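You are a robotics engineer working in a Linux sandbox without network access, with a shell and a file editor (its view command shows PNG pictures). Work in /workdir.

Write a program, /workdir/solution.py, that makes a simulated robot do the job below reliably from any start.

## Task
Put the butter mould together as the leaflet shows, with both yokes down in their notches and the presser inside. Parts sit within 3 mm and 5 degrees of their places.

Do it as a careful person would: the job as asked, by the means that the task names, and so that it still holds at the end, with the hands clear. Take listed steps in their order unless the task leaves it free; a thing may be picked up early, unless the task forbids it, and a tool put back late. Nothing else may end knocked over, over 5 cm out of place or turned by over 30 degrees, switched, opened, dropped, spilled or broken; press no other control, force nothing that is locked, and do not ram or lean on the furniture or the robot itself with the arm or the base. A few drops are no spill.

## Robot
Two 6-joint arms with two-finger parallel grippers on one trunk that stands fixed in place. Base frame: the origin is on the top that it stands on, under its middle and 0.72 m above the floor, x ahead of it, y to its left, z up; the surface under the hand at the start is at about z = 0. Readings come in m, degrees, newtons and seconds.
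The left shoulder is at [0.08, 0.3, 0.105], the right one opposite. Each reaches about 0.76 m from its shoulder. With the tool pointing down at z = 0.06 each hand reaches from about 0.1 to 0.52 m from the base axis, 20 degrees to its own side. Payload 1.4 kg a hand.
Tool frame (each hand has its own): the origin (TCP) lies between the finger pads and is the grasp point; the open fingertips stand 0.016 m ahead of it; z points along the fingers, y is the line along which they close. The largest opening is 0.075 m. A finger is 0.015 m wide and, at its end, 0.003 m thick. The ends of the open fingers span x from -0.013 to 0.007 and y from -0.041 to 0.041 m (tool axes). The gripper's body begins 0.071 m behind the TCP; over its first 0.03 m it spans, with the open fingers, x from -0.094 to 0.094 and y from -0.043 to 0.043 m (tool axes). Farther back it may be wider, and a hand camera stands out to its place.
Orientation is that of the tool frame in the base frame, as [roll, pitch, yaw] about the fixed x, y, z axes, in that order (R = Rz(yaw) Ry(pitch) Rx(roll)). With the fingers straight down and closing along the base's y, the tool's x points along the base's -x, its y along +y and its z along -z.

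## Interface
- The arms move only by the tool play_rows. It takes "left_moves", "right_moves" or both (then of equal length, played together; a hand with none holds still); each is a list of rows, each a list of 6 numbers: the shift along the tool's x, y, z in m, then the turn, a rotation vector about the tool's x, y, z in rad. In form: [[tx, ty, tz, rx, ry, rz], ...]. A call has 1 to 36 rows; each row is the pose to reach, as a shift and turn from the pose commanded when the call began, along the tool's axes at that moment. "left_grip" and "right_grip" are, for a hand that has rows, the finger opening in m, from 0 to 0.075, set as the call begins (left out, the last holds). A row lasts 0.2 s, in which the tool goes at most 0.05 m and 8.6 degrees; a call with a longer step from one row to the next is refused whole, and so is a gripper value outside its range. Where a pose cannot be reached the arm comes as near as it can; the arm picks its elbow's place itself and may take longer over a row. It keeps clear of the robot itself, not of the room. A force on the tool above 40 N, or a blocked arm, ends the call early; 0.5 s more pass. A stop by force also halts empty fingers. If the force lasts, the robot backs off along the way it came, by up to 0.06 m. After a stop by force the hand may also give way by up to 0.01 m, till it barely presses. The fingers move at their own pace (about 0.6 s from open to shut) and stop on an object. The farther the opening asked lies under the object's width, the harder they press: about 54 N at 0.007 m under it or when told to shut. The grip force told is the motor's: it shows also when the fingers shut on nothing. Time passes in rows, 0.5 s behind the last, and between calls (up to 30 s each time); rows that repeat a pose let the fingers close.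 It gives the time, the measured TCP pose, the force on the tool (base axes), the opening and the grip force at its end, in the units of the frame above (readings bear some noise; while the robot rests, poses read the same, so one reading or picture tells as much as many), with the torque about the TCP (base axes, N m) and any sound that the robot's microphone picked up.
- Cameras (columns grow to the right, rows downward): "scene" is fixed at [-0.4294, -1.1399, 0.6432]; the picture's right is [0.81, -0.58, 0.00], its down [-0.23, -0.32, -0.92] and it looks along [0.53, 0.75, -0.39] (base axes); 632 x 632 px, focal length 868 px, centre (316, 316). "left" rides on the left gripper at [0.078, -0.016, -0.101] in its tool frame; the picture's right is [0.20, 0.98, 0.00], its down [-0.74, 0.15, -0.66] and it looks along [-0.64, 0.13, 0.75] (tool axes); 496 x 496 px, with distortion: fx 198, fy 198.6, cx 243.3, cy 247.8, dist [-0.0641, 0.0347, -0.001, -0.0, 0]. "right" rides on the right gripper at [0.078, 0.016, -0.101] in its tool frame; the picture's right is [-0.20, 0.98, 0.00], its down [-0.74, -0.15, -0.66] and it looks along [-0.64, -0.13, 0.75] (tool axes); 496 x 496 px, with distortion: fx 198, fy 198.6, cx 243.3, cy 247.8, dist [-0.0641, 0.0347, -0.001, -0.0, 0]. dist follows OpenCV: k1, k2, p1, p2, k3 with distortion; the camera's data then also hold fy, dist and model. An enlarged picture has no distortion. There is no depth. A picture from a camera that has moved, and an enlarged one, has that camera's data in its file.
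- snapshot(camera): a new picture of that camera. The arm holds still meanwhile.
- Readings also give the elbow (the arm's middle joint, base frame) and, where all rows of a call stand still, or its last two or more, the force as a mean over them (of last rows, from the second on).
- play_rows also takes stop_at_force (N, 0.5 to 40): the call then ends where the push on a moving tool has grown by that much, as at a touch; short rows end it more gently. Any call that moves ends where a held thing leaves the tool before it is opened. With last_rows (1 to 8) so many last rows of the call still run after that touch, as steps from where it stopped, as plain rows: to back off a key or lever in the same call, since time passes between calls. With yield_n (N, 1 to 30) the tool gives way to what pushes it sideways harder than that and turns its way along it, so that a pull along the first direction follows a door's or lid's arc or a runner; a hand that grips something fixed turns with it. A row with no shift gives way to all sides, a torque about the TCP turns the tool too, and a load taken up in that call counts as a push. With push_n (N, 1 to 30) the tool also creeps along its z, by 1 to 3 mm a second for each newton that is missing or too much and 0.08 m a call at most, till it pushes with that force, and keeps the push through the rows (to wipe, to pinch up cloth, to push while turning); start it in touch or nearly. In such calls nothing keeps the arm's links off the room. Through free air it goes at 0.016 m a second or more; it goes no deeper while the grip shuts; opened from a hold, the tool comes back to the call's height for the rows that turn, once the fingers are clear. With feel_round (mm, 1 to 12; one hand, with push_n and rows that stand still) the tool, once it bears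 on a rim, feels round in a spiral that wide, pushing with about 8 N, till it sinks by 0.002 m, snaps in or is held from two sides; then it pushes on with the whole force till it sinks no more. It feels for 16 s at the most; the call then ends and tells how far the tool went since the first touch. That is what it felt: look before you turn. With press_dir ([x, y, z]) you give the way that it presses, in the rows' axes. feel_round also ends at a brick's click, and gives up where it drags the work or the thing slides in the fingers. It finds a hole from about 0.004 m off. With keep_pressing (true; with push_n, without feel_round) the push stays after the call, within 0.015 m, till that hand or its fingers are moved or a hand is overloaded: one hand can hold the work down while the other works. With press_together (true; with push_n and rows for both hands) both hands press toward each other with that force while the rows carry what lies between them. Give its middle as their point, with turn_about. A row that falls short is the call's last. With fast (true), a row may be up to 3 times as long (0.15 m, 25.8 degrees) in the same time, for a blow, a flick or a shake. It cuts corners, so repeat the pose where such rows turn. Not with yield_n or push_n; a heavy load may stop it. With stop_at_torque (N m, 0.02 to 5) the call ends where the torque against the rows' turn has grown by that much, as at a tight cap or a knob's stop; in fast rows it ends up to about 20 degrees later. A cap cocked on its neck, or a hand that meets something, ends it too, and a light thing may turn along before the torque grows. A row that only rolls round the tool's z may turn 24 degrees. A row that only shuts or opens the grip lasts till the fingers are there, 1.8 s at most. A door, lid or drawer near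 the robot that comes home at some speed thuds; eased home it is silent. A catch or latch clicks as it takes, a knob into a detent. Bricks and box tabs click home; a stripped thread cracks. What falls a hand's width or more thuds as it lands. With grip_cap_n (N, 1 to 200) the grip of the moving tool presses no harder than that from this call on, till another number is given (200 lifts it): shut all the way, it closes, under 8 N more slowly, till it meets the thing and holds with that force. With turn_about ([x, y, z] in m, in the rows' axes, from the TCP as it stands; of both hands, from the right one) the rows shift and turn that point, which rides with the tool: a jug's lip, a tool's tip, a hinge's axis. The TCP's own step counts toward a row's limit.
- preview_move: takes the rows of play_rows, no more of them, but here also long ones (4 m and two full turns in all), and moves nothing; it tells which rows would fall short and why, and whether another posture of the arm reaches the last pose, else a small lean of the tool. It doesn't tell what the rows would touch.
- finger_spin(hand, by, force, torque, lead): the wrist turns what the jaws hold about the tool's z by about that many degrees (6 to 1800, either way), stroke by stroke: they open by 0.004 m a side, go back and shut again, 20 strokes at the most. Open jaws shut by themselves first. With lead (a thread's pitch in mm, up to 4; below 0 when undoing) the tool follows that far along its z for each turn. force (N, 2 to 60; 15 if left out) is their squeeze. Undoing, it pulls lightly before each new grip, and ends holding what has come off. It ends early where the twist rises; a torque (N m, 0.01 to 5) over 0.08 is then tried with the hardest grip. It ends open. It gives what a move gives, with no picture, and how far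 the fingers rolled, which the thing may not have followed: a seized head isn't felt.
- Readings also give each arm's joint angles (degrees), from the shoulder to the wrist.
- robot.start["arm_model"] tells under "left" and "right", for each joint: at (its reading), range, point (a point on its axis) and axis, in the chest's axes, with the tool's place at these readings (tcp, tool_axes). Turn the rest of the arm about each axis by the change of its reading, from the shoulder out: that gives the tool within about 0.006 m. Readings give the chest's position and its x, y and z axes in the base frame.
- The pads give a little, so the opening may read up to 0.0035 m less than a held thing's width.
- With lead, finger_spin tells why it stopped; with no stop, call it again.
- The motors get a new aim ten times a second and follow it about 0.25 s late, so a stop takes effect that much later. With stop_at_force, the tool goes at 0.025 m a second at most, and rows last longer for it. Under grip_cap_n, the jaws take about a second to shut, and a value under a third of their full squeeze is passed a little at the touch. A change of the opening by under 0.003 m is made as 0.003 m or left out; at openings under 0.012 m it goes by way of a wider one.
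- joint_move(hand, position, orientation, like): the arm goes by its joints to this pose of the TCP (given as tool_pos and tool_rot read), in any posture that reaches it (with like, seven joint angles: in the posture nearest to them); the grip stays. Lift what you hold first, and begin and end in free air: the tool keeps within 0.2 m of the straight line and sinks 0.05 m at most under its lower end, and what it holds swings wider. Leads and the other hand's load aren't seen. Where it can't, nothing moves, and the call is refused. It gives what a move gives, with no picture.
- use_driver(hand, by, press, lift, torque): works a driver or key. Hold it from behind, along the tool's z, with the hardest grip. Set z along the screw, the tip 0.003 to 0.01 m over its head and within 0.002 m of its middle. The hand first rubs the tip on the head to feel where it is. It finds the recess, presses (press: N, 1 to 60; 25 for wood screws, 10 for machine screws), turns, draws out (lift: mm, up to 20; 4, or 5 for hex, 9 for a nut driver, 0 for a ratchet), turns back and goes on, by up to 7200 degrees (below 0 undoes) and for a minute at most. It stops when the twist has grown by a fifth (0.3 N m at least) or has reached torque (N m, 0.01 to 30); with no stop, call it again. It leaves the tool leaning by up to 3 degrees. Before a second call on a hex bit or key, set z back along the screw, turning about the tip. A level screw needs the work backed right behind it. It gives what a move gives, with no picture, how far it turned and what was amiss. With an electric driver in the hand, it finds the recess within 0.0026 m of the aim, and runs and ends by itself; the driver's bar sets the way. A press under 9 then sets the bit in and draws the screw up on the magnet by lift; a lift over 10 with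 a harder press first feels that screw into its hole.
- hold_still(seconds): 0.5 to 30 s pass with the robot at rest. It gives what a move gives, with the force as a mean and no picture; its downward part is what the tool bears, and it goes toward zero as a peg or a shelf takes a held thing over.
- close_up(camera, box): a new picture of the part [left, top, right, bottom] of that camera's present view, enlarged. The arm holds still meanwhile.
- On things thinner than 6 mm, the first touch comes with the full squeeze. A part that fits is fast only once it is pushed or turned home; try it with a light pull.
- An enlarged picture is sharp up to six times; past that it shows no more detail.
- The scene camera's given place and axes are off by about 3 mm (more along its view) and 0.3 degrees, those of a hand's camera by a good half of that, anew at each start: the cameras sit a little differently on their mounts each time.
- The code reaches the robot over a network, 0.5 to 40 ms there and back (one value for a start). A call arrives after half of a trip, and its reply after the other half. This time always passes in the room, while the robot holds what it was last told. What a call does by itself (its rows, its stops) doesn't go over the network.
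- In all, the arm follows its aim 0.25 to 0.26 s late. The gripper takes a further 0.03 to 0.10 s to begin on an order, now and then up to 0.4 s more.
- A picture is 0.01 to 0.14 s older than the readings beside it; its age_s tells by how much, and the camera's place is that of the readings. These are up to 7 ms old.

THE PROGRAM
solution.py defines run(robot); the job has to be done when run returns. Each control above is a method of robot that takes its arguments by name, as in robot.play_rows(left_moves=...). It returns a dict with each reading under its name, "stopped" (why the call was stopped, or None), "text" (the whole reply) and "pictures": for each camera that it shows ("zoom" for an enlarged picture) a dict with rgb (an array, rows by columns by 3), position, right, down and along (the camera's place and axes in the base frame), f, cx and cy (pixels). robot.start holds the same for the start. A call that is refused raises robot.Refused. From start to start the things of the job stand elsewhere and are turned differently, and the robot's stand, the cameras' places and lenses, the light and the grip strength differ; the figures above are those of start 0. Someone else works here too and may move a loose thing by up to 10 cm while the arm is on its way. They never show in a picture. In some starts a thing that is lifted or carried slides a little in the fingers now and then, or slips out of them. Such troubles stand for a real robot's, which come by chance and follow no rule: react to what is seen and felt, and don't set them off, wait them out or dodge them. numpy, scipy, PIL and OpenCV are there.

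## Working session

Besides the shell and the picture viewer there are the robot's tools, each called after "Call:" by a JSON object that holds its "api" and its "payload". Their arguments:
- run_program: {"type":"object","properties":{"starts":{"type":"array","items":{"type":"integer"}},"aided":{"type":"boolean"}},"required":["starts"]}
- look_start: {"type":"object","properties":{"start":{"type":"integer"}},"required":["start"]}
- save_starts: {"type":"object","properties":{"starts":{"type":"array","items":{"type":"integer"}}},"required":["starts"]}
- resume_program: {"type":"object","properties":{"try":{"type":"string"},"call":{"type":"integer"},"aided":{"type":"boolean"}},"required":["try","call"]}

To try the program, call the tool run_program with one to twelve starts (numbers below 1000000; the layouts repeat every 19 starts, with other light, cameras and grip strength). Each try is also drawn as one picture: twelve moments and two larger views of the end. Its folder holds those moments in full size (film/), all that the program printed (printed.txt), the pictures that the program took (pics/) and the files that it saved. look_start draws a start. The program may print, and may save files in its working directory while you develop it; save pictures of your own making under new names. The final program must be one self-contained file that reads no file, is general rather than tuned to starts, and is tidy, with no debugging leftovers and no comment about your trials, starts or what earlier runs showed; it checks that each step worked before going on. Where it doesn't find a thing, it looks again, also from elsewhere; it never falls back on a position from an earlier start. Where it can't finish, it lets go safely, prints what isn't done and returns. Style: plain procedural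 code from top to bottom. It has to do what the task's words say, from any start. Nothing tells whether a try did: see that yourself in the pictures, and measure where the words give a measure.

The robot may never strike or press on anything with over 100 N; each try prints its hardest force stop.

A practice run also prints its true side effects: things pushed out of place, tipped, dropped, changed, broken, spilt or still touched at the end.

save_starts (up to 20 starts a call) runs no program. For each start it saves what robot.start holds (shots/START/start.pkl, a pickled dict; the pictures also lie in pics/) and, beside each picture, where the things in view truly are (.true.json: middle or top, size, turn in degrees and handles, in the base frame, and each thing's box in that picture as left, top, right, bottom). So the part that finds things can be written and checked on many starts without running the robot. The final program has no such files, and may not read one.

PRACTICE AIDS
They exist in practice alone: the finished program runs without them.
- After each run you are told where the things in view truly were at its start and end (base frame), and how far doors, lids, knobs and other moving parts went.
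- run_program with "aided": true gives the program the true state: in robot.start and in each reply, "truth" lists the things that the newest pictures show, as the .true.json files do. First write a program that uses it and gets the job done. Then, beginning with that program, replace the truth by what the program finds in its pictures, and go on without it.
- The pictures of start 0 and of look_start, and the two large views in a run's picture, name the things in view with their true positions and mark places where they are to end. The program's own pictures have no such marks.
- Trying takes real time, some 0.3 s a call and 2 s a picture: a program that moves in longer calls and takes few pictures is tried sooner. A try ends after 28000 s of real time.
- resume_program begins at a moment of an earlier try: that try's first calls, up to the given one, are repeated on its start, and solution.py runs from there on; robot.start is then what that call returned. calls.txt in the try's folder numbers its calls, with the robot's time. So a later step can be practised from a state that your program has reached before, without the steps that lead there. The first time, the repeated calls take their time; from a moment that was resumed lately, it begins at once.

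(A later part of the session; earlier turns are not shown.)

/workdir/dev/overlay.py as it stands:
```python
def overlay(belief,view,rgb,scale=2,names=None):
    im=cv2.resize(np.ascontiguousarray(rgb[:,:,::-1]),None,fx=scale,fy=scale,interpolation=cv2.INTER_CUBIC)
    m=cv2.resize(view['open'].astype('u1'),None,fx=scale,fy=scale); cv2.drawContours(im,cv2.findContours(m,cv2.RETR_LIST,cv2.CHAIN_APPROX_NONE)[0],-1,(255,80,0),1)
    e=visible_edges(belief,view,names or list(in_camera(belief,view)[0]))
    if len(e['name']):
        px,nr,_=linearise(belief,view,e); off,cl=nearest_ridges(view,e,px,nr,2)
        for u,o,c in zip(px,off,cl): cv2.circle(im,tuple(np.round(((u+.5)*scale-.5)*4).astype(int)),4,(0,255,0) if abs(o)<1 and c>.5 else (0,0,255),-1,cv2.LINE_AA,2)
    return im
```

```bash
cd /workdir; dev/build.sh; diff solution.py dev/solution_033.py; python dev/unused.py; wc -l solution.py; cat src/e_job.py
```

```text
2120 solution.py
258,262d257
< def bottom_of(name, pose):
<     """The height of a thing's lowest point."""
<     return moved(pose, shape_of(name)["skin"])[..., 2].min(-1)
< 
< 
266c261
<     return at(-x, -y, -bottom_of(kind, rotation) / MM) @ rotation
---
>     return at(-x, -y, -moved(rotation, SHAPES[kind]["skin"])[:, 2].min() / MM) @ rotation
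982,984c977,979
<     pose = belief["pose"][name]
<     sunk = max(-bottom_of(name, pose), 0)
<     slope = np.r_[pose[2, :3], np.cross(shape_of(name)["middle"][:3, 3], pose[2, :3])]
---
>     pose, shape = belief["pose"][name], shape_of(name)
>     sunk = max(-moved(pose, shape["skin"])[:, 2].min(), 0)
>     slope = np.r_[pose[2, :3], np.cross(shape["middle"][:3, 3], pose[2, :3])]
1763,1766c1758,1759
<     believed = state["belief"]["pose"][name]
<     count, share = support(believed)
<     for pose in look_alikes(name, believed):
<         rests = abs(bottom_of(name, pose) - bottom_of(name, believed)) < 3 * MM
---
>     count, share = support(state["belief"]["pose"][name])
>     for pose in look_alikes(name, state["belief"]["pose"][name]):
1768c1761
<         if rests and rival_share > 0.75 and rival_count * (rival_share - 0.6) > count * (share - 0.6) + 12:
---
>         if rival_share > 0.75 and rival_count * (rival_share - 0.6) > count * (share - 0.6) + 12:
unused top: ['run'] dups []
long 0 120
2120 solution.py


# ------------------------------------------------------------------ survey

SOUGHT = ("base", "side rack", "end rack", "leaflet", "presser", "yoke 1", "yoke 2")
STATIONS = ([("scene", 0)] + [(hand, outward) for hand in HANDS for outward in (-50, -15, 25)]
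            + [(hand, outward) for hand in HANDS for outward in (-70, -32, 5, 50)])


def raised_joints(arm, outward):
    """The hand high above the bench, swung out to its own side by this many degrees."""
    return np.array([outward * np.sign(arm["foot"][1, 3]), -5, 92, 82, 0, 0]) * DEG


def travel(state, arm, goal, opening=None):
    if not np.isfinite(goal).all():
        raise Setback(f"the {arm['hand']} arm does not reach")
    path = route(state, arm, goal, max(arm["width"], opening or 0))
    glide(state, arm, path, 0.55 if arm["load"] else 0.8, opening)


def swing(state, arm, outward):
    goal = raised_joints(arm, outward)
    if norm(arm["q"] - goal) < 10 * DEG:
        return
    if state["surveyed"]:
        travel(state, arm, goal)
    else:
        glide(state, arm, [np.r_[arm["q"][0], goal[1:]], goal], 0.8)


def parking(lens, arm):
    """The outward swing, well out of the way, at which the arm hides least of the bench from the scene camera."""
    sights = corners([np.linspace(0.15, 0.5, 8), np.linspace(-0.55, 0.35, 19), [0.03]]) - lens["position"]
    sights /= norm(sights, axis=1, keepdims=True)

    def hidden(outward):
        middles, radii = arm_balls(arm, raised_joints(arm, outward), 0.05)
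        return (norm(np.cross(sights[:, None], middles - lens["position"]), axis=2) < radii).any(1).mean()

    return min((70, 85, 100, 110), key=lambda outward: hidden(outward) + outward / 2000)


def park(state, but=None):
    for hand, arm in state["arms"].items():
        if hand != but:
            swing(state, arm, parking(state["lenses"]["scene"], arm))


def go_to(state, arm, tool, opening=None):
    """With the other arm out of the way, take the tool to a pose."""
    park(state, arm["hand"])
    travel(state, arm, motor_joints(state["belief"], arm, tool).clip(JOINT_LOW, JOINT_HIGH), opening)


def visit(state, camera, outward):
    park(state, camera)
    if camera in HANDS:
        swing(state, state["arms"][camera], outward + state["setbacks"] * state["rng"].uniform(-2, 2))
    return look(state, camera)


def survey(state):
    """Look over the bench afresh, from the scene camera and both hands, till the hands have seen all its things."""
    state.update(belief=new_belief(state["arms"]), lost=set(SOUGHT), trusted={"scene"}, bare=False, covered=False)
    unseen = set(SOUGHT) - {"leaflet"}
    for count, (camera, outward) in enumerate(STATIONS, 1):
        view = visit(state, camera, outward)
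        if camera in state["trusted"] - {"scene"}:
            unseen -= view["confirms"]
            note_bench(state, view)
        for name in unseen & view["denies"] & (state["lost"] | set(FIXED)):
            forget(state["belief"], name)
            state["lost"].add(name)
        if camera not in state["trusted"] or "leaflet" in state["lost"]:
            look(state, "scene")
        if count >= 7 and not unseen and "leaflet" not in state["lost"] and state["trusted"] >= set(HANDS):
            state["surveyed"] = True
            return
    raise Setback("the things on the bench were not all found")


def overlook(state, spot):
    """Look down on a spot from one of the sides that a hand can get to."""
    tools = np.array([at(*spot[:2] / MM, 190) @ turn(y=180 + tilt, z=about) @ at(back) for about, tilt, back in
                      itertools.product(range(0, 360, 30), (-15, 0, 15), (-20, 50))])
    costs = {hand: path_cost(state, arm, tools[:, None], 0.075) + 2 * state["rng"].random(len(tools))
             for hand, arm in state["arms"].items()}
    hand = min(HANDS, key=lambda hand: costs[hand].min())
    if not np.isfinite(costs[hand].min()):
        return look(state, "scene", spot)
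    go_to(state, state["arms"][hand], tools[costs[hand].argmin()])
    return look(state, hand)


def seek(state, name):
    """Look for a thing from above where it was last or seems to be, and from all around, till a view bears it out."""
    state["hint"].pop(name, None)
    stations = [None, STATIONS[0], None, None, *STATIONS[1:7], None, None, *STATIONS[7:], None, None]
    for count, station in enumerate(stations):
        if name not in state["lost"]:
            view = overlook(state, state["near"][name])
        elif station:
            view = visit(state, *station)
        elif name in state["hint"]:
            view = overlook(state, state["hint"][name])
            state["hint"].pop(name)
        else:
            view = overlook(state, state["near"][name] + state["rng"].normal(size=3) * min(count, 4) * 15 * MM)
        if name in view["confirms"]:
            return
    raise Setback(f"{name} is not found")
```

```bash
cd /workdir; cat src/f_steps.py
```

```text
# ------------------------------------------------- taking and setting down

def slide(state, arm, tools, pace=0.15):
    """Move slowly through these poses of the tool, as far as they are in reach."""
    path = motor_joints(state["belief"], arm, np.array(tools))
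    glide(state, arm, [arm["q"], *path[np.isfinite(path).all(1)].clip(JOINT_LOW, JOINT_HIGH)], pace)


def rise(state, arm, height):
    tool = true_tool(state["belief"], arm, arm["q"])
    slide(state, arm, [at(z=height * share) @ tool for share in (0.2, 0.4, 0.7, 1)], 0.2)


def withdraw(state, arm):
    """Take the hand, with what it holds, straight up out of whatever it is in."""
    height = SAFE_HEIGHT - lowest(state, arm, arm["q"])
    if height > 5 * MM:
        relax(state, arm)
        rise(state, arm, height / MM)


def expect(state, arm, names):
    """Look with the hand's camera, if need be also with the scene's, and make sure that these things have not gone."""
    before = standing(state["belief"])
    view = look(state, arm["hand"])
    seen = set(view["confirms"])
    if not seen >= set(names):
        seen |= look(state, "scene", true_tool(state["belief"], arm, arm["q"])[:3, 3])["confirms"]
    now = standing(state["belief"])
    for name in names:
        if name in now and norm((now[name] - before[name])[:3, 3]) > 20 * MM:
            raise Setback(f"{name} has been moved")
        if name not in seen:
            raise Setback(f"{name} is not seen where it should be")
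    return view


def check_lie(state, view, name):
    """Make sure that a part lies the way that is believed; if not, put the belief right."""
    def support(pose):
        trial = copy.deepcopy(state["belief"])
        trial["pose"][name] = pose
        return match(trial, view, [name], state["rng"])[1][name]

    believed = state["belief"]["pose"][name]
    count, share = support(believed)
    for pose in look_alikes(name, believed):
        rests = abs(bottom_of(name, pose) - bottom_of(name, believed)) < 3 * MM
        rival_count, rival_share = support(pose)
        if rests and rival_share > 0.75 and rival_count * (rival_share - 0.6) > count * (share - 0.6) + 12:
            put(state["belief"], name, pose, spread(2, 2, 2, 1, 1, 1))
            raise Setback(f"{name} faces the other way")
    if share < 0.6 and search_tumbled(state, view, name):
        raise Setback(f"{name} lies in another way")


def pick(state, arm, name, hold):
    """Take a part in this grasp and lift it."""
    kind = kind_of(name)
    arm["thickness"], arm["opening"] = jaws(kind, hold)

    def tools():
        return approach(kind, state["belief"]["pose"][name] @ hold)

    up = inv(tools()[-1])[:3, 2]
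    upright = spin(1, np.arctan2(up[0], up[2]))

    go_to(state, arm, tools()[0], arm["opening"])
    check_lie(state, expect(state, arm, [name]), name)
    settle(state, arm, tools()[0], upright, (2, 2, 6, 1, 2, 1))
    if arm["opening"] - arm["thickness"] < 12 * MM:
        slide(state, arm, tools()[1:3])
        expect(state, arm, [name])
        settle(state, arm, tools()[2], upright, (1, 0.8, 2, 1, 2, 1))
        slide(state, arm, tools()[3:], 0.08)
    else:
        slide(state, arm, tools()[1:])
    if name in look(state, arm["hand"])["denies"]:
        raise Setback(f"{name} is not between the fingers")
    settle(state, arm, tools()[-1], upright, (2, 0.8, 1.5, 0.7, 1.5, 0.7))
    relax(state, arm)
    set_fingers(state, arm, 0)
    if not is_holding(arm):
        set_fingers(state, arm, arm["opening"])
        raise Setback(f"the fingers did not close on {name}")
    pose = inv(true_tool(state["belief"], arm, arm["q"])) @ state["belief"]["pose"][name]
    doubt = spread(0, 1.5, 0, 0.6, 0, 0.6, inv(pose)) + held_spread(name, pose, 1.2)
    put(state["belief"], name, pose, doubt, arm["hand"])
    arm["load"], arm["tried"] = name, []
    rise(state, arm, 40)
    expect(state, arm, [name])


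def take_as_seated(state, name, seat):
    """Believe a part to sit in this place on the base, with the play that it has there."""
    state["seat"][name] = seat
    put(state["belief"], name, seat, spread(0.3, 0.3, 0.2, 2.5 if kind_of(name) == "side" else 0.4, 0.1, 0.2), "base")


def let_go(state, arm, seat=None):
    """Open the hand on a part that stands on the bench or in this place on the base, and rise clear of it."""
    name, belief = arm["load"], state["belief"]
    relax(state, arm)
    if seat is None:
        pose = squared(name, held_pose(state, arm))
        put(belief, name, pose, lying_spread(pose, 3, 3))
    else:
        take_as_seated(state, name, seat)
    arm["load"] = None
    set_fingers(state, arm, arm["opening"])
    if seat is None:
        tool = true_tool(belief, arm, arm["q"])
        slide(state, arm, [tool @ at(z=-back) for back in (10, 20, 35)], 0.2)
    rise(state, arm, RISE[kind_of(name)] if seat is not None else 30)
    state["lost"].add(name)
    state["near"][name] = standing(belief)[name][:3, 3]
    look(state, arm["hand"])
    look(state, "scene", state["near"][name])


def stand_down(state, arm, onward):
    """Set the part in the hand down on the bench, where one of the onward grasps can take it."""
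    name = arm["load"]
    spot = best_spot(state, arm, name, inv(state["belief"]["pose"][name])[None], [0], onward)[2]
    if spot is None:
        raise Setback(f"there is no room to set {name} down")

    def tools():
        return approach(kind_of(name), spot @ inv(state["belief"]["pose"][name]))

    go_to(state, arm, tools()[1])
    expect(state, arm, [name])
    slide(state, arm, [tools()[2], at(z=8) @ tools()[3]])
    underside = state["belief"]["pose"][name] @ inv(spot) @ at(*spot[:2, 3] / MM)
    settle(state, arm, at(z=8) @ tools()[3], underside, (5, 5, 4, 0.7, 0.7, 4))
    slide(state, arm, [at(z=-6) @ tools()[3]], 0.07)
    let_go(state, arm)


def nudge(state, name):
    """Push a part that no grasp gets at out into the open."""
    arm, tools = choose_push(state, name)
    if arm is None:
        state["lost"].add(name)
        raise Setback(f"there is no way to get at {name}")
    go_to(state, arm, tools[0], 0)
    expect(state, arm, [name])
    slide(state, arm, tools[1:3])
    settle(state, arm, tools[2], np.eye(4), (4, 4, 2, 5, 5, 5))
    state["near"][name] = tools[-1, :3, 3] * [1, 1, 0]
    forget(state["belief"], name)
    state["lost"].add(name)
    slide(state, arm, tools[3:], 0.12)


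# ----------------------------------------------------------------- fitting

def seat_error(pose, seat):
    """How far a part in the base's frame is from a place: mm at its middle, and degrees."""
    middle = at(z=30)
    error = twist_of(inv(seat @ middle) @ pose @ middle)
    return error[:3] / MM, error[3:] / DEG


def lead_along(state, arm, poses, forces):
    """Lead the part in the hand through these poses in the robot's frame, pressing it down with these forces."""
    held = state["belief"]["pose"][arm["load"]]
    path = motor_joints(state["belief"], arm, poses @ inv(held))
    if not np.isfinite(path).all():
        raise Setback(f"the {arm['hand']} arm does not reach")
    play(state, arm, leading(arm, path + [force * pressing(arm, q, held) for q, force in zip(path, forces)]))


def look_at_fit(state, arm):
    """Look at the mould after the part in the hand has been pushing against it."""
    belief = state["belief"]
    widen(belief, "base", lying_spread(belief["pose"]["base"], 4, 2))
    for side in seated(state, "side"):
        take_as_seated(state, side, state["seat"][side])
    look(state, arm["hand"])
    look(state, "scene", held_pose(state, arm)[:3, 3])


def leans(state, seat):
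    """How many degrees the sides lean outward: the one ahead of a place across the mould, and the one behind it."""
    poses = [inv(seat) @ state["belief"]["pose"][side] for side in seated(state, "side")]
    ahead, behind = sorted(poses, key=lambda pose: -pose[0, 3])
    return ahead[0, 2] / DEG, -behind[0, 2] / DEG


def find_housings(state, arm, seat):
    """Wag each edge of the end in the hand along its side, midway between the two, till both have closed on it."""
    aside = 0
    for sweep in (3, 3, 4, 4, 5, 5, None):
        look_at_fit(state, arm)
        ahead, behind = leans(state, seat)
        if ahead + behind < 1.3:
            return
        if sweep is None:
            raise Setback(f"{arm['load']} has not found both housings")
        # A side that leans as far as it can is wedged in its groove, and tells nothing of where the middle is.
        aside = np.clip(aside - 0.5 * (ahead * (ahead < 4.3) - behind * (behind < 4.3)), -2.5, 2.5)
        wagging = [at(aside + s * 33.4, 0, 52) @ turn(z=sweep * np.sin(phase)) @ at(-s * 33.4)
                   for s in BOTH for phase in np.linspace(0, 2 * np.pi, 17)[1:]]
        lead_along(state, arm, state["belief"]["pose"]["base"] @ seat @ wagging, np.zeros(len(wagging)))


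def press_home(state, arm, floor):
    """Lower the part in the hand straight down from where it is, and rock it gently at the bottom."""
    start = held_pose(state, arm)
    for _ in range(6):
        top = held_pose(state, arm)[2, 3]
        if top < floor + 8 * MM:
            break
        heights = np.linspace(top, max(top - 20 * MM, floor + 3 * MM), 7)[1:]
        lead_along(state, arm, np.array([levelled(held_pose(state, arm), z) for z in heights]), np.linspace(0, 1, 6))
        if held_pose(state, arm)[2, 3] > top - 2 * MM or norm((held_pose(state, arm) - start)[:2, 3]) > 8 * MM:
            break
    pose = held_pose(state, arm)
    rocking = [turn(1.5 * np.sin(a), 1.5 * np.sin(a + 1.6) * (0 < a < 6)) for a in np.linspace(0, 2 * np.pi, 9)]
    lead_along(state, arm, levelled(pose, max(floor, pose[2, 3] - 8 * MM)) @ rocking, np.linspace(3, 8, 9))
    relax(state, arm)


def held_firmly(state, arm):
    """Whether the grasp will do for fitting. A presser that has slid to the fingertips rolls between them."""
    return arm["load"] != "presser" or inv(state["belief"]["pose"]["presser"])[2, 3] < KNOB[2, 1]


def fit(state, arm, seat, same, mirror):
    """Lead the part in the hand along its way into its place, and make sure that it is down in it."""
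    name = arm["load"]
    kind = kind_of(name)
    start = seat @ way_of(kind, mirror)[0][0] @ same
    point = same @ at(*np.multiply(WAYS[kind][0], (*mirror, 1)))
    above = max(SAFE_HEIGHT - start[2, 3] - 10 * MM, 0) / MM

    def hovering(height=0):
        return at(z=height) @ state["belief"]["pose"]["base"] @ start @ inv(state["belief"]["pose"][name])

    go_to(state, arm, hovering(above))
    if above:
        expect(state, arm, ["base", name])
        slide(state, arm, [hovering(above * share) for share in (0.7, 0.4, 0.2, 0)], 0.2)
    expect(state, arm, ["base", name])
    look(state, "scene", held_pose(state, arm)[:3, 3])
    for _ in range(3):
        before = arm["q"]
        error = settle(state, arm, hovering(), state["belief"]["pose"][name] @ point, (1.5, 1, 3, 1, 0.7, 0.4))
        if norm(arm["q"] - before) < 1.5 * DEG:
            break
        expect(state, arm, ["base", name])
    if error > 3:
        raise Setback(f"{name} could not be lined up")
    if not held_firmly(state, arm):
        raise Setback(f"{name} has slid in the fingers")
    poses, forces = way_of(kind, mirror, True)
    lead_along(state, arm, state["belief"]["pose"]["base"] @ seat @ poses @ same, forces)
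    if kind == "end":
        find_housings(state, arm, seat @ same)
    press_home(state, arm, seat[2, 3])
    look_at_fit(state, arm)
    shift, lean = seat_error(inv(state["belief"]["pose"]["base"]) @ held_pose(state, arm), seat @ same)
    if "base" in state["lost"] or norm(shift[:2]) > 5 or abs(shift[2]) > 5 or abs(lean[1]) > 3:
        raise Setback(f"{name} did not go home")


def deliver(state, arm):
    """Put the part in the hand into its place, or else stand it down for a better grasp."""
    name = arm["load"]
    if len(arm["tried"]) < 4 and held_firmly(state, arm):
        choices, costs = fitting_costs(state, arm, name, inv(state["belief"]["pose"][name])[None], 15)
        costs = costs[:, 0] + [2 * arm["tried"].count(index) for index in range(len(choices))]
        if kind_of(name) == "yoke":
            # The first leg draws its side upright; the second needs its side to be so already.
            costs += [0.4 * max(leans(state, seat)[mirror[0] > 0], 0) for seat, _, mirror in choices]
        if np.isfinite(costs.min()):
            arm["tried"].append(costs.argmin())
            seat, same, mirror = choices[costs.argmin()]
            fit(state, arm, seat, same, mirror)
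            let_go(state, arm, seat @ same)
            return
    stand_down(state, arm, onward_costs(state, name))


# ----------------------------------------------------------------- the job

def missing(state):
    """The parts that are not in their places, in the leaflet's order."""
    return [name for kind in SEATS for name in THINGS if kind_of(name) == kind and name not in seated(state, kind)]


def check_seated(state, name):
    """Look for a part that was not seen after it was let go; if no view shows it in its place, take it to be loose."""
    try:
        seek(state, name)
    except Setback:
        put(state["belief"], name, standing(state["belief"])[name], spread(2, 2, 5, 2, 2, 2))
        raise


def inspect(state):
    """Look down on the finished mould. If that raises no doubt, take the hands away and give True."""
    view = overlook(state, state["belief"]["pose"]["base"][:3, 3])
    state["lost"] |= view["denies"] & {"yoke 1", "yoke 2", "presser"} - view["confirms"]
    if "base" not in view["confirms"] or state["lost"]:
        return False
    park(state)
    return True


def go_on(state):
    """Take the next step from how things stand. True when there is none left."""
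    for arm in state["arms"].values():
        withdraw(state, arm)
    if not state["surveyed"]:
        survey(state)
    names = missing(state)
    names = [name for name in names if kind_of(name) == kind_of(names[0])]
    busy = [arm for arm in state["arms"].values() if arm["load"]]
    unseen = [name for kind in SEATS for name in seated(state, kind) if name in state["lost"]]
    fallen = [name for name in THINGS if name not in state["belief"]["pose"]]
    if fallen or "base" in state["lost"]:
        seek(state, [*fallen, "base"][0])
    elif names and not busy and state["lost"] >= set(names):
        seek(state, names[0])
    elif unseen:
        check_seated(state, unseen[0])
    elif busy and busy[0]["load"] in names:
        deliver(state, busy[0])
    elif busy:
        stand_down(state, busy[0], onward_costs(state, busy[0]["load"]))
    elif names:
        names = [name for name in names if name not in state["lost"]]
        choice = choose_grasp(state, names)
        if choice:
            pick(state, *choice)
        else:
            nudge(state, names[0])
    else:
        return inspect(state)
    return False


def new_state(robot):
    arms = {hand: new_arm(robot.start, hand) for hand in HANDS}
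    state = {"robot": robot, "arms": arms, "belief": new_belief(arms), "rng": np.random.default_rng(0),
             "lenses": robot.start["pictures"], "surveyed": False, "near": {}, "hint": {}, "seat": {},
             "tried": [], "setbacks": 0}
    for arm in arms.values():
        anchor(state, arm)
    return state


def work(state):
    """Go on step by step, till all is done or setbacks keep coming without any gain."""
    fewest = len(THINGS)
    for _ in range(140):
        try:
            if go_on(state):
                return True
        except Exception as trouble:
            print(f"Setback: {trouble}")
            state["setbacks"] += 1
        if len(missing(state)) < fewest:
            fewest, state["setbacks"] = len(missing(state)), 0
        if state["setbacks"] > 7:
            break
    return False


def put_away(state, arm):
    """Stand what the hand holds on the bench; failing that, lower it where it is till it touches, and let go."""
    try:
        withdraw(state, arm)
        stand_down(state, arm, {arm["hand"]: grasps(kind_of(arm["load"]))[1]})
    except Exception:
        if arm["load"]:
            points = moved(held_pose(state, arm), shape_of(arm["load"])["skin"])
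            rise(state, arm, (lookup(relief(state["belief"]), relief_cells(points)) - points[:, 2]).max() / MM)
            let_go(state, arm)


def give_up(state):
    """Leave the bench safely, with empty hands."""
    for arm in state["arms"].values():
        try:
            if arm["load"]:
                put_away(state, arm)
            withdraw(state, arm)
            park(state, *set(HANDS) - {arm["hand"]})
        except Exception as trouble:
            print(f"Setback: {trouble}")


def run(robot):
    state = new_state(robot)
    if work(state):
        print("The mould is put together.")
    else:
        give_up(state)
        print("Not done:", ", ".join(missing(state)) or "the last check of the mould")
```

```bash
cd /workdir; cp solution.py dev/solution_036.py; md5sum solution.py
```

```text
b555884ea1b9053558af5fa47226fb3b  solution.py
```

Call:
{"api": "run_program", "payload": {"starts": [2001,2002,2003,2004,2005,2006,2007,2008,2009,2010,2011,2012], "aided": false}}

```text
start 2001: the program ran to its end; ended at 470 s after 245 calls; force stops 0; side effects: none; picture: runs/036_start2001/film.png
truly, at the start (base frame, m): carved mould base middle [0.396, -0.184, 0.011], turned -129.0 degrees; mould side middle [0.345, 0.068, 0.046], turned 0.0 degrees; mould end middle [0.325, -0.384, 0.046], turned -90.0 degrees; mould yoke middle [0.47, 0.238, 0.019], turned 111.0 degrees; mould side middle [0.345, 0.012, 0.046], turned 0.0 degrees; mould end middle [0.325, -0.436, 0.046], turned -90.0 degrees; mould yoke middle [0.346, 0.124, 0.019], turned 95.0 degrees; butter presser middle [0.349, -0.586, 0.05], turned 72.0 degrees; leaflet middle [0.648, -0.266, 0.133], turned -85.0 degrees; cream crock middle [0.685, 0.3, 0.075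], turned -90.0 degrees
truly, at the end (base frame, m): carved mould base middle [0.395, -0.184, 0.011], turned -129.0 degrees; mould side middle [0.423, -0.207, 0.05], turned -129.0 degrees; mould end middle [0.357, -0.23, 0.05], turned -129.0 degrees; mould yoke middle [0.47, 0.238, 0.019], turned 111.0 degrees; mould side middle [0.367, -0.161, 0.05], turned 51.0 degrees; mould end middle [0.432, -0.138, 0.05], turned -129.0 degrees; mould yoke middle [0.294, -0.093, 0.019], turned 151.0 degrees; butter presser middle [0.349, -0.586, 0.05], turned 72.0 degrees
Setback: yoke 2 did not go home
Setback: yoke 2 is not seen where it should be
Setback: yoke 2 is not seen where it should be
Setback: yoke 2 is not seen where it should be
Setback: yoke 2 is not seen where it should be
Setback: yoke 2 is not seen where it should be
Setback: yoke 2 is not seen where it should be
Setback: yoke 2 is not seen where it should be
Not done: yoke 1, yoke 2, presser

start 2002: the program ran to its end; ended at 468 s after 241 calls; force stops 0; side effects: none; picture: runs/036_start2002/film.png
truly, at the start (base frame, m): carved mould base middle [0.25, -0.216, 0.011], turned 164.0 degrees; mould side middle [0.295, 0.018, 0.046], turned 0.0 degrees; mould end middle [0.275, -0.434, 0.046], turned -90.0 degrees; mould yoke middle [0.346, 0.202, 0.019], turned -80.0 degrees; mould side middle [0.295, -0.038, 0.046], turned 0.0 degrees; mould end middle [0.275, -0.486, 0.046], turned -90.0 degrees; mould yoke middle [0.392, -0.097, 0.019], turned 74.0 degrees; butter presser middle [0.329, -0.575, 0.05], turned -160.0 degrees; cream crock middle [0.635, 0.25, 0.075], turned -90.0 degrees; leaflet middle [0.571, -0.348, 0.133], turned -88.0 degrees
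truly, at the end (base frame, m): carved mould base middle [0.249, -0.217, 0.011], turned 165.0 degrees; mould side middle [0.24, -0.253, 0.05], turned 165.0 degrees; mould end middle [0.191, -0.202, 0.05], turned -15.0 degrees; mould yoke middle [0.174, -0.197, 0.076], turned 165.0 degrees; mould side middle [0.258, -0.183, 0.05], turned -15.0 degrees; mould end middle [0.307, -0.233, 0.05], turned -15.0 degrees; mould yoke middle [0.324, -0.238, 0.076], turned 165.0 degrees; butter presser middle [0.248, -0.218, 0.072], turned -15.0 degrees
The mould is put together.

start 2003: the program ran to its end; ended at 553 s after 301 calls; force stops 0; side effects: none; picture: runs/036_start2003/film.png
truly, at the start (base frame, m): carved mould base middle [0.319, -0.154, 0.011], turned 117.0 degrees; mould side middle [0.345, 0.118, 0.046], turned 0.0 degrees; mould end middle [0.325, -0.334, 0.046], turned -90.0 degrees; mould yoke middle [0.148, 0.163, 0.019], turned -57.0 degrees; mould side middle [0.345, 0.062, 0.046], turned 0.0 degrees; mould end middle [0.325, -0.386, 0.046], turned -90.0 degrees; mould yoke middle [0.443, 0.243, 0.019], turned -61.0 degrees; butter presser middle [0.326, -0.543, 0.05], turned 92.0 degrees; cream crock middle [0.685, 0.35, 0.075], turned -90.0 degrees; leaflet middle [0.658, -0.111, 0.133], turned -100.0 degrees; butter crock middle [0.695, -0.61, 0.045], turned -90.0 degrees
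truly, at the end (base frame, m): carved mould base middle [0.318, -0.149, 0.011], turned 116.0 degrees; mould side middle [0.286, -0.165, 0.05], turned 116.0 degrees; mould end middle [0.291, -0.095, 0.05], turned -64.0 degrees; mould yoke middle [0.283, -0.079, 0.076], turned -64.0 degrees; mould side middle [0.35, -0.133, 0.05], turned -64.0 degrees; mould end middle [0.344, -0.203, 0.05], turned -64.0 degrees; mould yoke middle [0.352, -0.219, 0.076], turned 116.0 degrees; butter presser middle [0.317, -0.15, 0.072], turned 116.0 degrees
The mould is put together.

start 2004: the program ran to its end; ended at 466 s after 257 calls; force stops 0; side effects: none; picture: runs/036_start2004/film.png
truly, at the start (base frame, m): carved mould base middle [0.231, -0.067, 0.011], turned -161.0 degrees; mould side middle [0.345, 0.168, 0.046], turned 0.0 degrees; mould end middle [0.325, -0.284, 0.046], turned -90.0 degrees; mould yoke middle [0.337, 0.252, 0.019], turned -76.0 degrees; mould side middle [0.345, 0.112, 0.046], turned 0.0 degrees; mould end middle [0.325, -0.336, 0.046], turned -90.0 degrees; mould yoke middle [0.309, 0.331, 0.019], turned 131.0 degrees; butter presser middle [0.437, -0.157, 0.05], turned 92.0 degrees; cream crock middle [0.685, 0.4, 0.075], turned -90.0 degrees; leaflet middle [0.637, 0.01, 0.133], turned -77.0 degrees; butter crock middle [0.695, -0.56, 0.045], turned -90.0 degrees
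truly, at the end (base frame, m): carved mould base middle [0.234, -0.064, 0.011], turned -163.0 degrees; mould side middle [0.223, -0.029, 0.05], turned 17.0 degrees; mould end middle [0.291, -0.045, 0.05], turned 17.0 degrees; mould yoke middle [0.159, -0.087, 0.076], turned -163.0 degrees; mould side middle [0.244, -0.099, 0.05], turned -163.0 degrees; mould end middle [0.176, -0.081, 0.05], turned 17.0 degrees; mould yoke middle [0.308, -0.041, 0.076], turned 17.0 degrees; butter presser middle [0.234, -0.065, 0.072], turned -163.0 degrees
The mould is put together.

start 2005: the program ran to its end; ended at 488 s after 266 calls; force stops 0; side effects: none; picture: runs/036_start2005/film.png
truly, at the start (base frame, m): carved mould base middle [0.35, -0.279, 0.011], turned -55.0 degrees; mould side middle [0.295, 0.018, 0.046], turned 0.0 degrees; mould end middle [0.275, -0.434, 0.046], turned -90.0 degrees; mould yoke middle [0.392, 0.077, 0.019], turned -76.0 degrees; mould side middle [0.295, -0.038, 0.046], turned 0.0 degrees; mould end middle [0.275, -0.486, 0.046], turned -90.0 degrees; mould yoke middle [0.227, 0.156, 0.019], turned -179.0 degrees; butter presser middle [0.349, -0.623, 0.05], turned 8.0 degrees; leaflet middle [0.576, -0.373, 0.133], turned -90.0 degrees; cream crock middle [0.635, 0.25, 0.075], turned -90.0 degrees
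truly, at the end (base frame, m): carved mould base middle [0.348, -0.279, 0.011], turned -55.0 degrees; mould side middle [0.318, -0.3, 0.05], turned 125.0 degrees; mould end middle [0.313, -0.23, 0.05], turned -55.0 degrees; mould yoke middle [0.392, -0.343, 0.076], turned -55.0 degrees; mould side middle [0.377, -0.258, 0.05], turned -55.0 degrees; mould end middle [0.382, -0.329, 0.05], turned -55.0 degrees; mould yoke middle [0.303, -0.216, 0.076], turned 125.0 degrees; butter presser middle [0.347, -0.279, 0.072], turned 125.0 degrees
Setback: presser has left the fingers
The mould is put together.

start 2006: the program ran to its end; ended at 572 s after 310 calls; force stops 0; side effects: none; picture: runs/036_start2006/film.png
truly, at the start (base frame, m): carved mould base middle [0.429, -0.135, 0.011], turned 175.0 degrees; mould side middle [0.345, 0.168, 0.046], turned 0.0 degrees; mould end middle [0.325, -0.284, 0.046], turned -90.0 degrees; mould yoke middle [0.359, 0.266, 0.019], turned 176.0 degrees; mould side middle [0.345, 0.112, 0.046], turned 0.0 degrees; mould end middle [0.325, -0.336, 0.046], turned -90.0 degrees; mould yoke middle [0.21, -0.036, 0.019], turned 84.0 degrees; butter presser middle [0.243, -0.546, 0.05], turned -10.0 degrees; cream crock middle [0.685, 0.4, 0.075], turned -90.0 degrees; leaflet middle [0.678, -0.115, 0.133], turned -93.0 degrees; butter crock middle [0.695, -0.56, 0.045], turned -90.0 degrees
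truly, at the end (base frame, m): carved mould base middle [0.432, -0.136, 0.011], turned 174.0 degrees; mould side middle [0.427, -0.172, 0.05], turned 174.0 degrees; mould end middle [0.491, -0.143, 0.05], turned -6.0 degrees; mould yoke middle [0.509, -0.144, 0.076], turned -6.0 degrees; mould side middle [0.435, -0.1, 0.05], turned -6.0 degrees; mould end middle [0.372, -0.13, 0.05], turned -6.0 degrees; mould yoke middle [0.354, -0.128, 0.076], turned 174.0 degrees; butter presser middle [0.43, -0.137, 0.072], turned 174.0 degrees
Setback: end 1 did not go home
The mould is put together.

start 2007: the program ran to its end; ended at 526 s after 280 calls; force stops 0; side effects: none; picture: runs/036_start2007/film.png
truly, at the start (base frame, m): carved mould base middle [0.386, -0.007, 0.011], turned -29.0 degrees; mould side middle [0.345, 0.268, 0.046], turned 0.0 degrees; mould end middle [0.325, -0.184, 0.046], turned -90.0 degrees; mould yoke middle [0.138, 0.438, 0.019], turned 82.0 degrees; mould side middle [0.345, 0.212, 0.046], turned 0.0 degrees; mould end middle [0.325, -0.236, 0.046], turned -90.0 degrees; mould yoke middle [0.326, 0.374, 0.019], turned -25.0 degrees; butter presser middle [0.303, -0.376, 0.05], turned 55.0 degrees; butter crock middle [0.695, -0.46, 0.045], turned -90.0 degrees; cream crock middle [0.685, 0.5, 0.075], turned -90.0 degrees; leaflet middle [0.675, 0.05, 0.133], turned -95.0 degrees
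truly, at the end (base frame, m): carved mould base middle [0.384, -0.007, 0.011], turned -29.0 degrees; mould side middle [0.402, 0.024, 0.05], turned -29.0 degrees; mould end middle [0.436, -0.037, 0.05], turned -29.0 degrees; mould yoke middle [0.316, 0.031, 0.076], turned 151.0 degrees; mould side middle [0.366, -0.039, 0.05], turned 151.0 degrees; mould end middle [0.332, 0.022, 0.05], turned -29.0 degrees; mould yoke middle [0.452, -0.045, 0.076], turned 151.0 degrees; butter presser middle [0.383, -0.008, 0.072], turned 151.0 degrees
The mould is put together.

start 2008: the program ran to its end; ended at 519 s after 281 calls; force stops 0; side effects: none; picture: runs/036_start2008/film.png
truly, at the start (base frame, m): carved mould base middle [0.317, 0.002, 0.011], turned 126.0 degrees; mould side middle [0.345, 0.268, 0.046], turned 0.0 degrees; mould end middle [0.325, -0.184, 0.046], turned -90.0 degrees; mould yoke middle [0.408, 0.413, 0.019], turned 63.0 degrees; mould side middle [0.345, 0.212, 0.046], turned 0.0 degrees; mould end middle [0.325, -0.236, 0.046], turned -90.0 degrees; mould yoke middle [0.247, 0.159, 0.019], turned 77.0 degrees; butter presser middle [0.389, -0.37, 0.05], turned -35.0 degrees; leaflet middle [0.652, -0.102, 0.133], turned -79.0 degrees; butter crock middle [0.695, -0.46, 0.045], turned -90.0 degrees; cream crock middle [0.685, 0.5, 0.075], turned -90.0 degrees
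truly, at the end (base frame, m): carved mould base middle [0.316, 0.002, 0.011], turned 125.0 degrees; mould side middle [0.286, -0.019, 0.05], turned 125.0 degrees; mould end middle [0.282, 0.051, 0.05], turned -55.0 degrees; mould yoke middle [0.36, -0.063, 0.076], turned -55.0 degrees; mould side middle [0.346, 0.022, 0.05], turned -55.0 degrees; mould end middle [0.35, -0.048, 0.05], turned -55.0 degrees; mould yoke middle [0.272, 0.065, 0.076], turned -55.0 degrees; butter presser middle [0.316, 0.0, 0.072], turned -56.0 degrees
The mould is put together.

start 2009: the program ran to its end; ended at 691 s after 372 calls; force stops 0; side effects: none; picture: runs/036_start2009/film.png
truly, at the start (base frame, m): carved mould base middle [0.27, -0.248, 0.011], turned -62.0 degrees; mould side middle [0.295, 0.018, 0.046], turned 0.0 degrees; mould end middle [0.275, -0.434, 0.046], turned -90.0 degrees; mould yoke middle [0.464, -0.013, 0.019], turned 41.0 degrees; mould side middle [0.295, -0.038, 0.046], turned 0.0 degrees; mould end middle [0.275, -0.486, 0.046], turned -90.0 degrees; mould yoke middle [0.24, 0.162, 0.019], turned -2.0 degrees; butter presser middle [0.286, -0.626, 0.05], turned 40.0 degrees; leaflet middle [0.576, -0.383, 0.133], turned -90.0 degrees; cream crock middle [0.635, 0.25, 0.075], turned -90.0 degrees
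truly, at the end (base frame, m): carved mould base middle [0.272, -0.248, 0.011], turned -63.0 degrees; mould side middle [0.24, -0.265, 0.05], turned 117.0 degrees; mould end middle [0.299, -0.302, 0.05], turned -63.0 degrees; mould yoke middle [0.237, -0.179, 0.076], turned 117.0 degrees; mould side middle [0.304, -0.232, 0.05], turned -63.0 degrees; mould end middle [0.245, -0.195, 0.05], turned -63.0 degrees; mould yoke middle [0.307, -0.318, 0.076], turned -63.0 degrees; butter presser middle [0.271, -0.249, 0.072], turned 116.0 degrees
Setback: yoke 1 has left the fingers
Setback: yoke 1 is not seen where it should be
Setback: presser did not go home
The mould is put together.

start 2010: the program ran to its end; ended at 490 s after 260 calls; force stops 0; side effects: none; picture: runs/036_start2010/film.png
truly, at the start (base frame, m): carved mould base middle [0.28, -0.092, 0.011], turned 18.0 degrees; mould side middle [0.295, 0.118, 0.046], turned 0.0 degrees; mould end middle [0.275, -0.334, 0.046], turned -90.0 degrees; mould yoke middle [0.358, 0.193, 0.019], turned -100.0 degrees; mould side middle [0.295, 0.062, 0.046], turned 0.0 degrees; mould end middle [0.275, -0.386, 0.046], turned -90.0 degrees; mould yoke middle [0.164, 0.209, 0.019], turned 3.0 degrees; butter presser middle [0.192, -0.525, 0.05], turned -127.0 degrees; leaflet middle [0.589, -0.188, 0.133], turned -97.0 degrees; cream crock middle [0.635, 0.35, 0.075], turned -90.0 degrees; butter crock middle [0.645, -0.61, 0.045], turned -90.0 degrees
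truly, at the end (base frame, m): carved mould base middle [0.282, -0.092, 0.011], turned 17.0 degrees; mould side middle [0.292, -0.127, 0.05], turned -163.0 degrees; mould end middle [0.339, -0.074, 0.05], turned 17.0 degrees; mould yoke middle [0.207, -0.115, 0.076], turned -163.0 degrees; mould side middle [0.271, -0.058, 0.05], turned 17.0 degrees; mould end middle [0.224, -0.11, 0.05], turned 17.0 degrees; mould yoke middle [0.356, -0.069, 0.076], turned 17.0 degrees; butter presser middle [0.281, -0.093, 0.072], turned 17.0 degrees
Setback: presser has been moved
The mould is put together.

start 2011: the program ran to its end; ended at 574 s after 324 calls; force stops 0; side effects: none; picture: runs/036_start2011/film.png
truly, at the start (base frame, m): carved mould base middle [0.254, -0.126, 0.011], turned 70.0 degrees; mould side middle [0.345, 0.168, 0.046], turned 0.0 degrees; mould end middle [0.325, -0.284, 0.046], turned -90.0 degrees; mould yoke middle [0.287, 0.232, 0.019], turned 41.0 degrees; mould side middle [0.345, 0.112, 0.046], turned 0.0 degrees; mould end middle [0.325, -0.336, 0.046], turned -90.0 degrees; mould yoke middle [0.438, 0.356, 0.019], turned -101.0 degrees; butter presser middle [0.184, -0.429, 0.05], turned -102.0 degrees; leaflet middle [0.559, -0.221, 0.133], turned -72.0 degrees; cream crock middle [0.685, 0.4, 0.075], turned -90.0 degrees; butter crock middle [0.695, -0.56, 0.045], turned -90.0 degrees
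truly, at the end (base frame, m): carved mould base middle [0.25, -0.125, 0.011], turned 70.0 degrees; mould side middle [0.216, -0.112, 0.05], turned 70.0 degrees; mould end middle [0.271, -0.068, 0.05], turned -110.0 degrees; mould yoke middle [0.223, -0.198, 0.076], turned -111.0 degrees; mould side middle [0.284, -0.138, 0.05], turned -110.0 degrees; mould end middle [0.228, -0.181, 0.05], turned -110.0 degrees; mould yoke middle [0.277, -0.052, 0.076], turned -111.0 degrees; butter presser middle [0.249, -0.125, 0.072], turned -110.0 degrees
Setback: yoke 1 did not go home
Setback: yoke 1 did not go home
Setback: yoke 1 did not go home
The mould is put together.

start 2012: the program ran to its end; ended at 520 s after 288 calls; force stops 0; side effects: none; picture: runs/036_start2012/film.png
truly, at the start (base frame, m): carved mould base middle [0.388, -0.18, 0.011], turned -90.0 degrees; mould side middle [0.345, 0.068, 0.046], turned 0.0 degrees; mould end middle [0.325, -0.384, 0.046], turned -90.0 degrees; mould yoke middle [0.141, 0.16, 0.019], turned 30.0 degrees; mould side middle [0.345, 0.012, 0.046], turned 0.0 degrees; mould end middle [0.325, -0.436, 0.046], turned -90.0 degrees; mould yoke middle [0.393, 0.306, 0.019], turned -176.0 degrees; butter presser middle [0.296, -0.609, 0.05], turned -2.0 degrees; leaflet middle [0.623, -0.203, 0.133], turned -86.0 degrees; cream crock middle [0.685, 0.3, 0.075], turned -90.0 degrees
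truly, at the end (base frame, m): carved mould base middle [0.386, -0.182, 0.011], turned -91.0 degrees; mould side middle [0.422, -0.183, 0.05], turned -91.0 degrees; mould end middle [0.386, -0.122, 0.05], turned -91.0 degrees; mould yoke middle [0.387, -0.104, 0.076], turned -91.0 degrees; mould side middle [0.35, -0.181, 0.05], turned 89.0 degrees; mould end middle [0.385, -0.242, 0.05], turned -91.0 degrees; mould yoke middle [0.384, -0.26, 0.076], turned -91.0 degrees; butter presser middle [0.385, -0.183, 0.072], turned 89.0 degrees
The mould is put together.
```

View /workdir/runs/036_start2001/film.png

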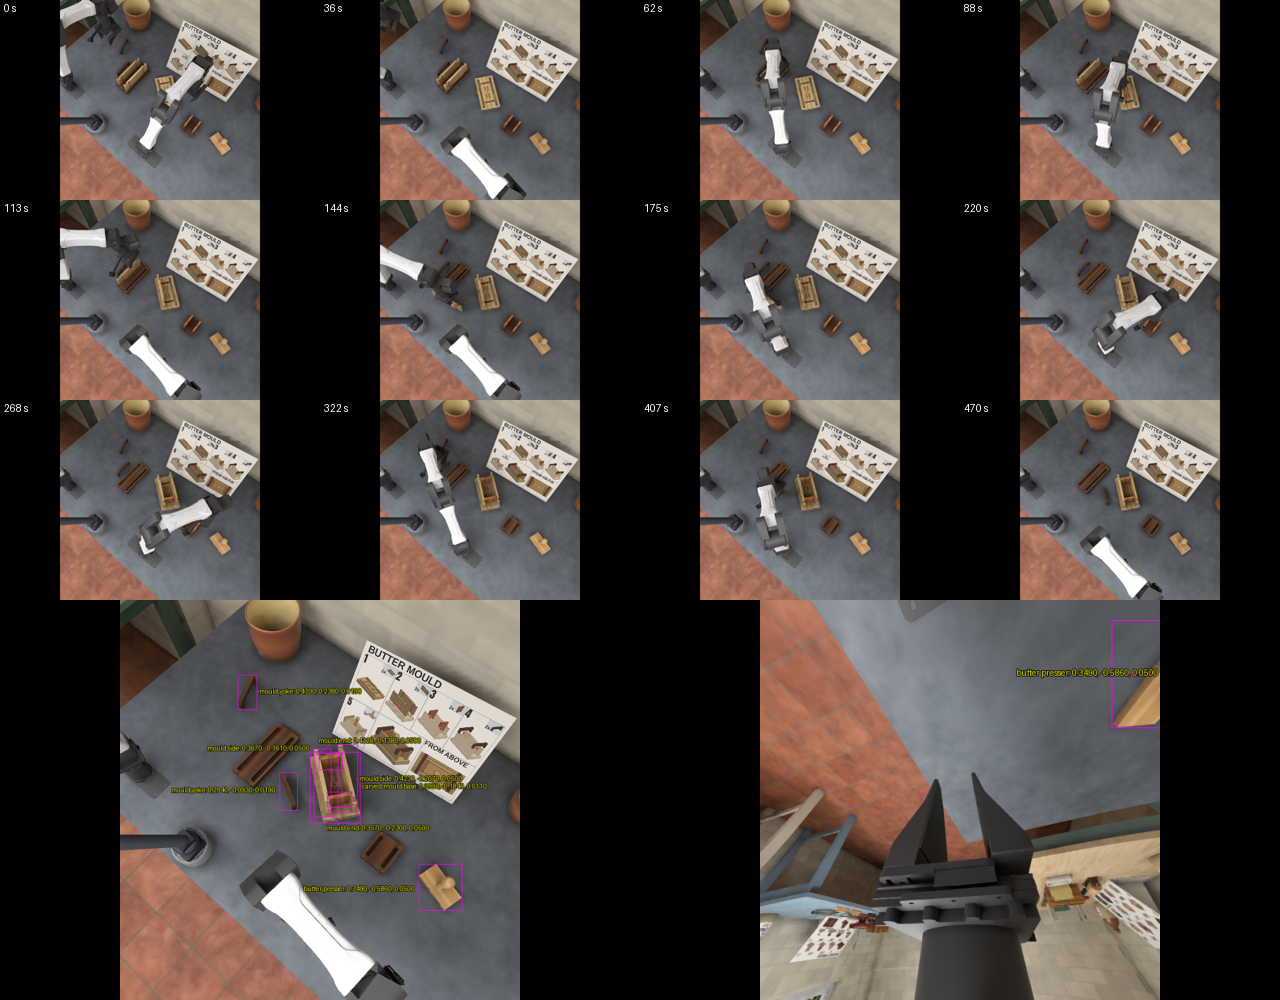

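```bash
cd /workdir; ls runs/036_start2001 runs/036_start2001/pics | head -30; ls runs/036_start2001/pics | grep png | tail -50 | tr '\n' ' '; cut -c1-150 runs/036_start2001/calls.txt | tail -90
```

```text
runs/036_start2001:
calls.txt
film
film.png
pics
printed.txt
solution.py

runs/036_start2001/pics:
000_left.json
000_left.png
000_right.json
000_right.png
000_scene.json
000_scene.png
008_zoom.json
008_zoom.png
011_zoom.json
011_zoom.png
013_zoom.json
013_zoom.png
016_zoom.json
016_zoom.png
020_zoom.json
020_zoom.png
022_zoom.json
022_zoom.png
025_zoom.json
025_zoom.png
027_zoom.json
126_zoom.png 129_zoom.png 132_zoom.png 138_zoom.png 142_zoom.png 143_zoom.png 147_zoom.png 148_zoom.png 150_zoom.png 151_zoom.png 158_zoom.png 159_zoom.png 163_zoom.png 164_zoom.png 167_zoom.png 171_zoom.png 176_zoom.png 181_zoom.png 182_zoom.png 188_zoom.png 189_zoom.png 194_zoom.png 195_zoom.png 199_zoom.png 200_zoom.png 203_zoom.png 206_zoom.png 211_zoom.png 216_zoom.png 217_zoom.png 225_zoom.png 226_zoom.png 231_zoom.png 232_zoom.png 236_zoom.png 237_zoom.png 242_zoom.png 243_zoom.png 247_zoom.png 248_zoom.png 253_zoom.png 254_zoom.png 258_zoom.png 259_zoom.png 264_zoom.png 265_zoom.png 269_zoom.png 270_zoom.png 277_zoom.png 278_zoom.png 156 293.5 s play_rows
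157 294.9 s play_rows
158 302.6 s play_rows
159 302.6 s close_up
160 303.5 s close_up
161 305.8 s play_rows
162 307.6 s play_rows
163 309.9 s play_rows
164 311.0 s play_rows
165 311.0 s close_up
166 311.5 s close_up
167 313.2 s play_rows
168 314.8 s play_rows
169 317.3 s play_rows
170 317.3 s close_up
171 317.8 s close_up
172 322.0 s play_rows
173 322.0 s close_up
174 324.3 s play_rows
175 326.4 s play_rows
176 326.4 s close_up
177 328.4 s play_rows
178 329.6 s play_rows
179 331.1 s play_rows
180 333.2 s play_rows
181 333.3 s close_up
182 334.8 s play_rows
183 337.7 s play_rows
184 342.7 s play_rows
185 342.7 s close_up
186 343.3 s close_up
187 344.9 s play_rows
188 346.2 s play_rows
189 352.9 s play_rows
190 354.7 s play_rows
191 356.6 s play_rows
192 358.9 s play_rows
193 360.1 s play_rows
194 360.1 s close_up
195 362.7 s close_up
196 364.3 s play_rows
197 366.4 s play_rows
198 368.8 s play_rows
199 368.8 s close_up
200 371.2 s close_up
201 374.3 s play_rows
202 376.0 s play_rows
203 378.7 s play_rows
204 378.7 s close_up
205 381.3 s close_up
206 385.7 s play_rows
207 387.4 s play_rows
208 390.1 s play_rows
209 390.1 s close_up
210 392.9 s close_up
211 396.0 s play_rows
212 397.7 s play_rows
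213 402.4 s play_rows
214 402.5 s close_up
215 405.1 s close_up
216 406.6 s play_rows
217 409.5 s play_rows
218 415.9 s play_rows
219 415.9 s close_up
220 417.9 s close_up
221 419.2 s play_rows
222 422.3 s play_rows
223 425.8 s play_rows
224 425.8 s close_up
225 427.9 s close_up
226 429.5 s play_rows
227 432.5 s play_rows
228 438.1 s play_rows
229 438.1 s close_up
230 440.5 s close_up
231 442.1 s play_rows
232 445.0 s play_rows
233 449.2 s play_rows
234 449.2 s close_up
235 451.1 s close_up
236 453.6 s play_rows
237 454.7 s play_rows
238 456.2 s play_rows
239 458.3 s play_rows
240 460.1 s play_rows
241 460.1 s close_up
242 460.5 s close_up
243 462.3 s play_rows
244 464.0 s play_rows
245 470.4 s play_rows
```

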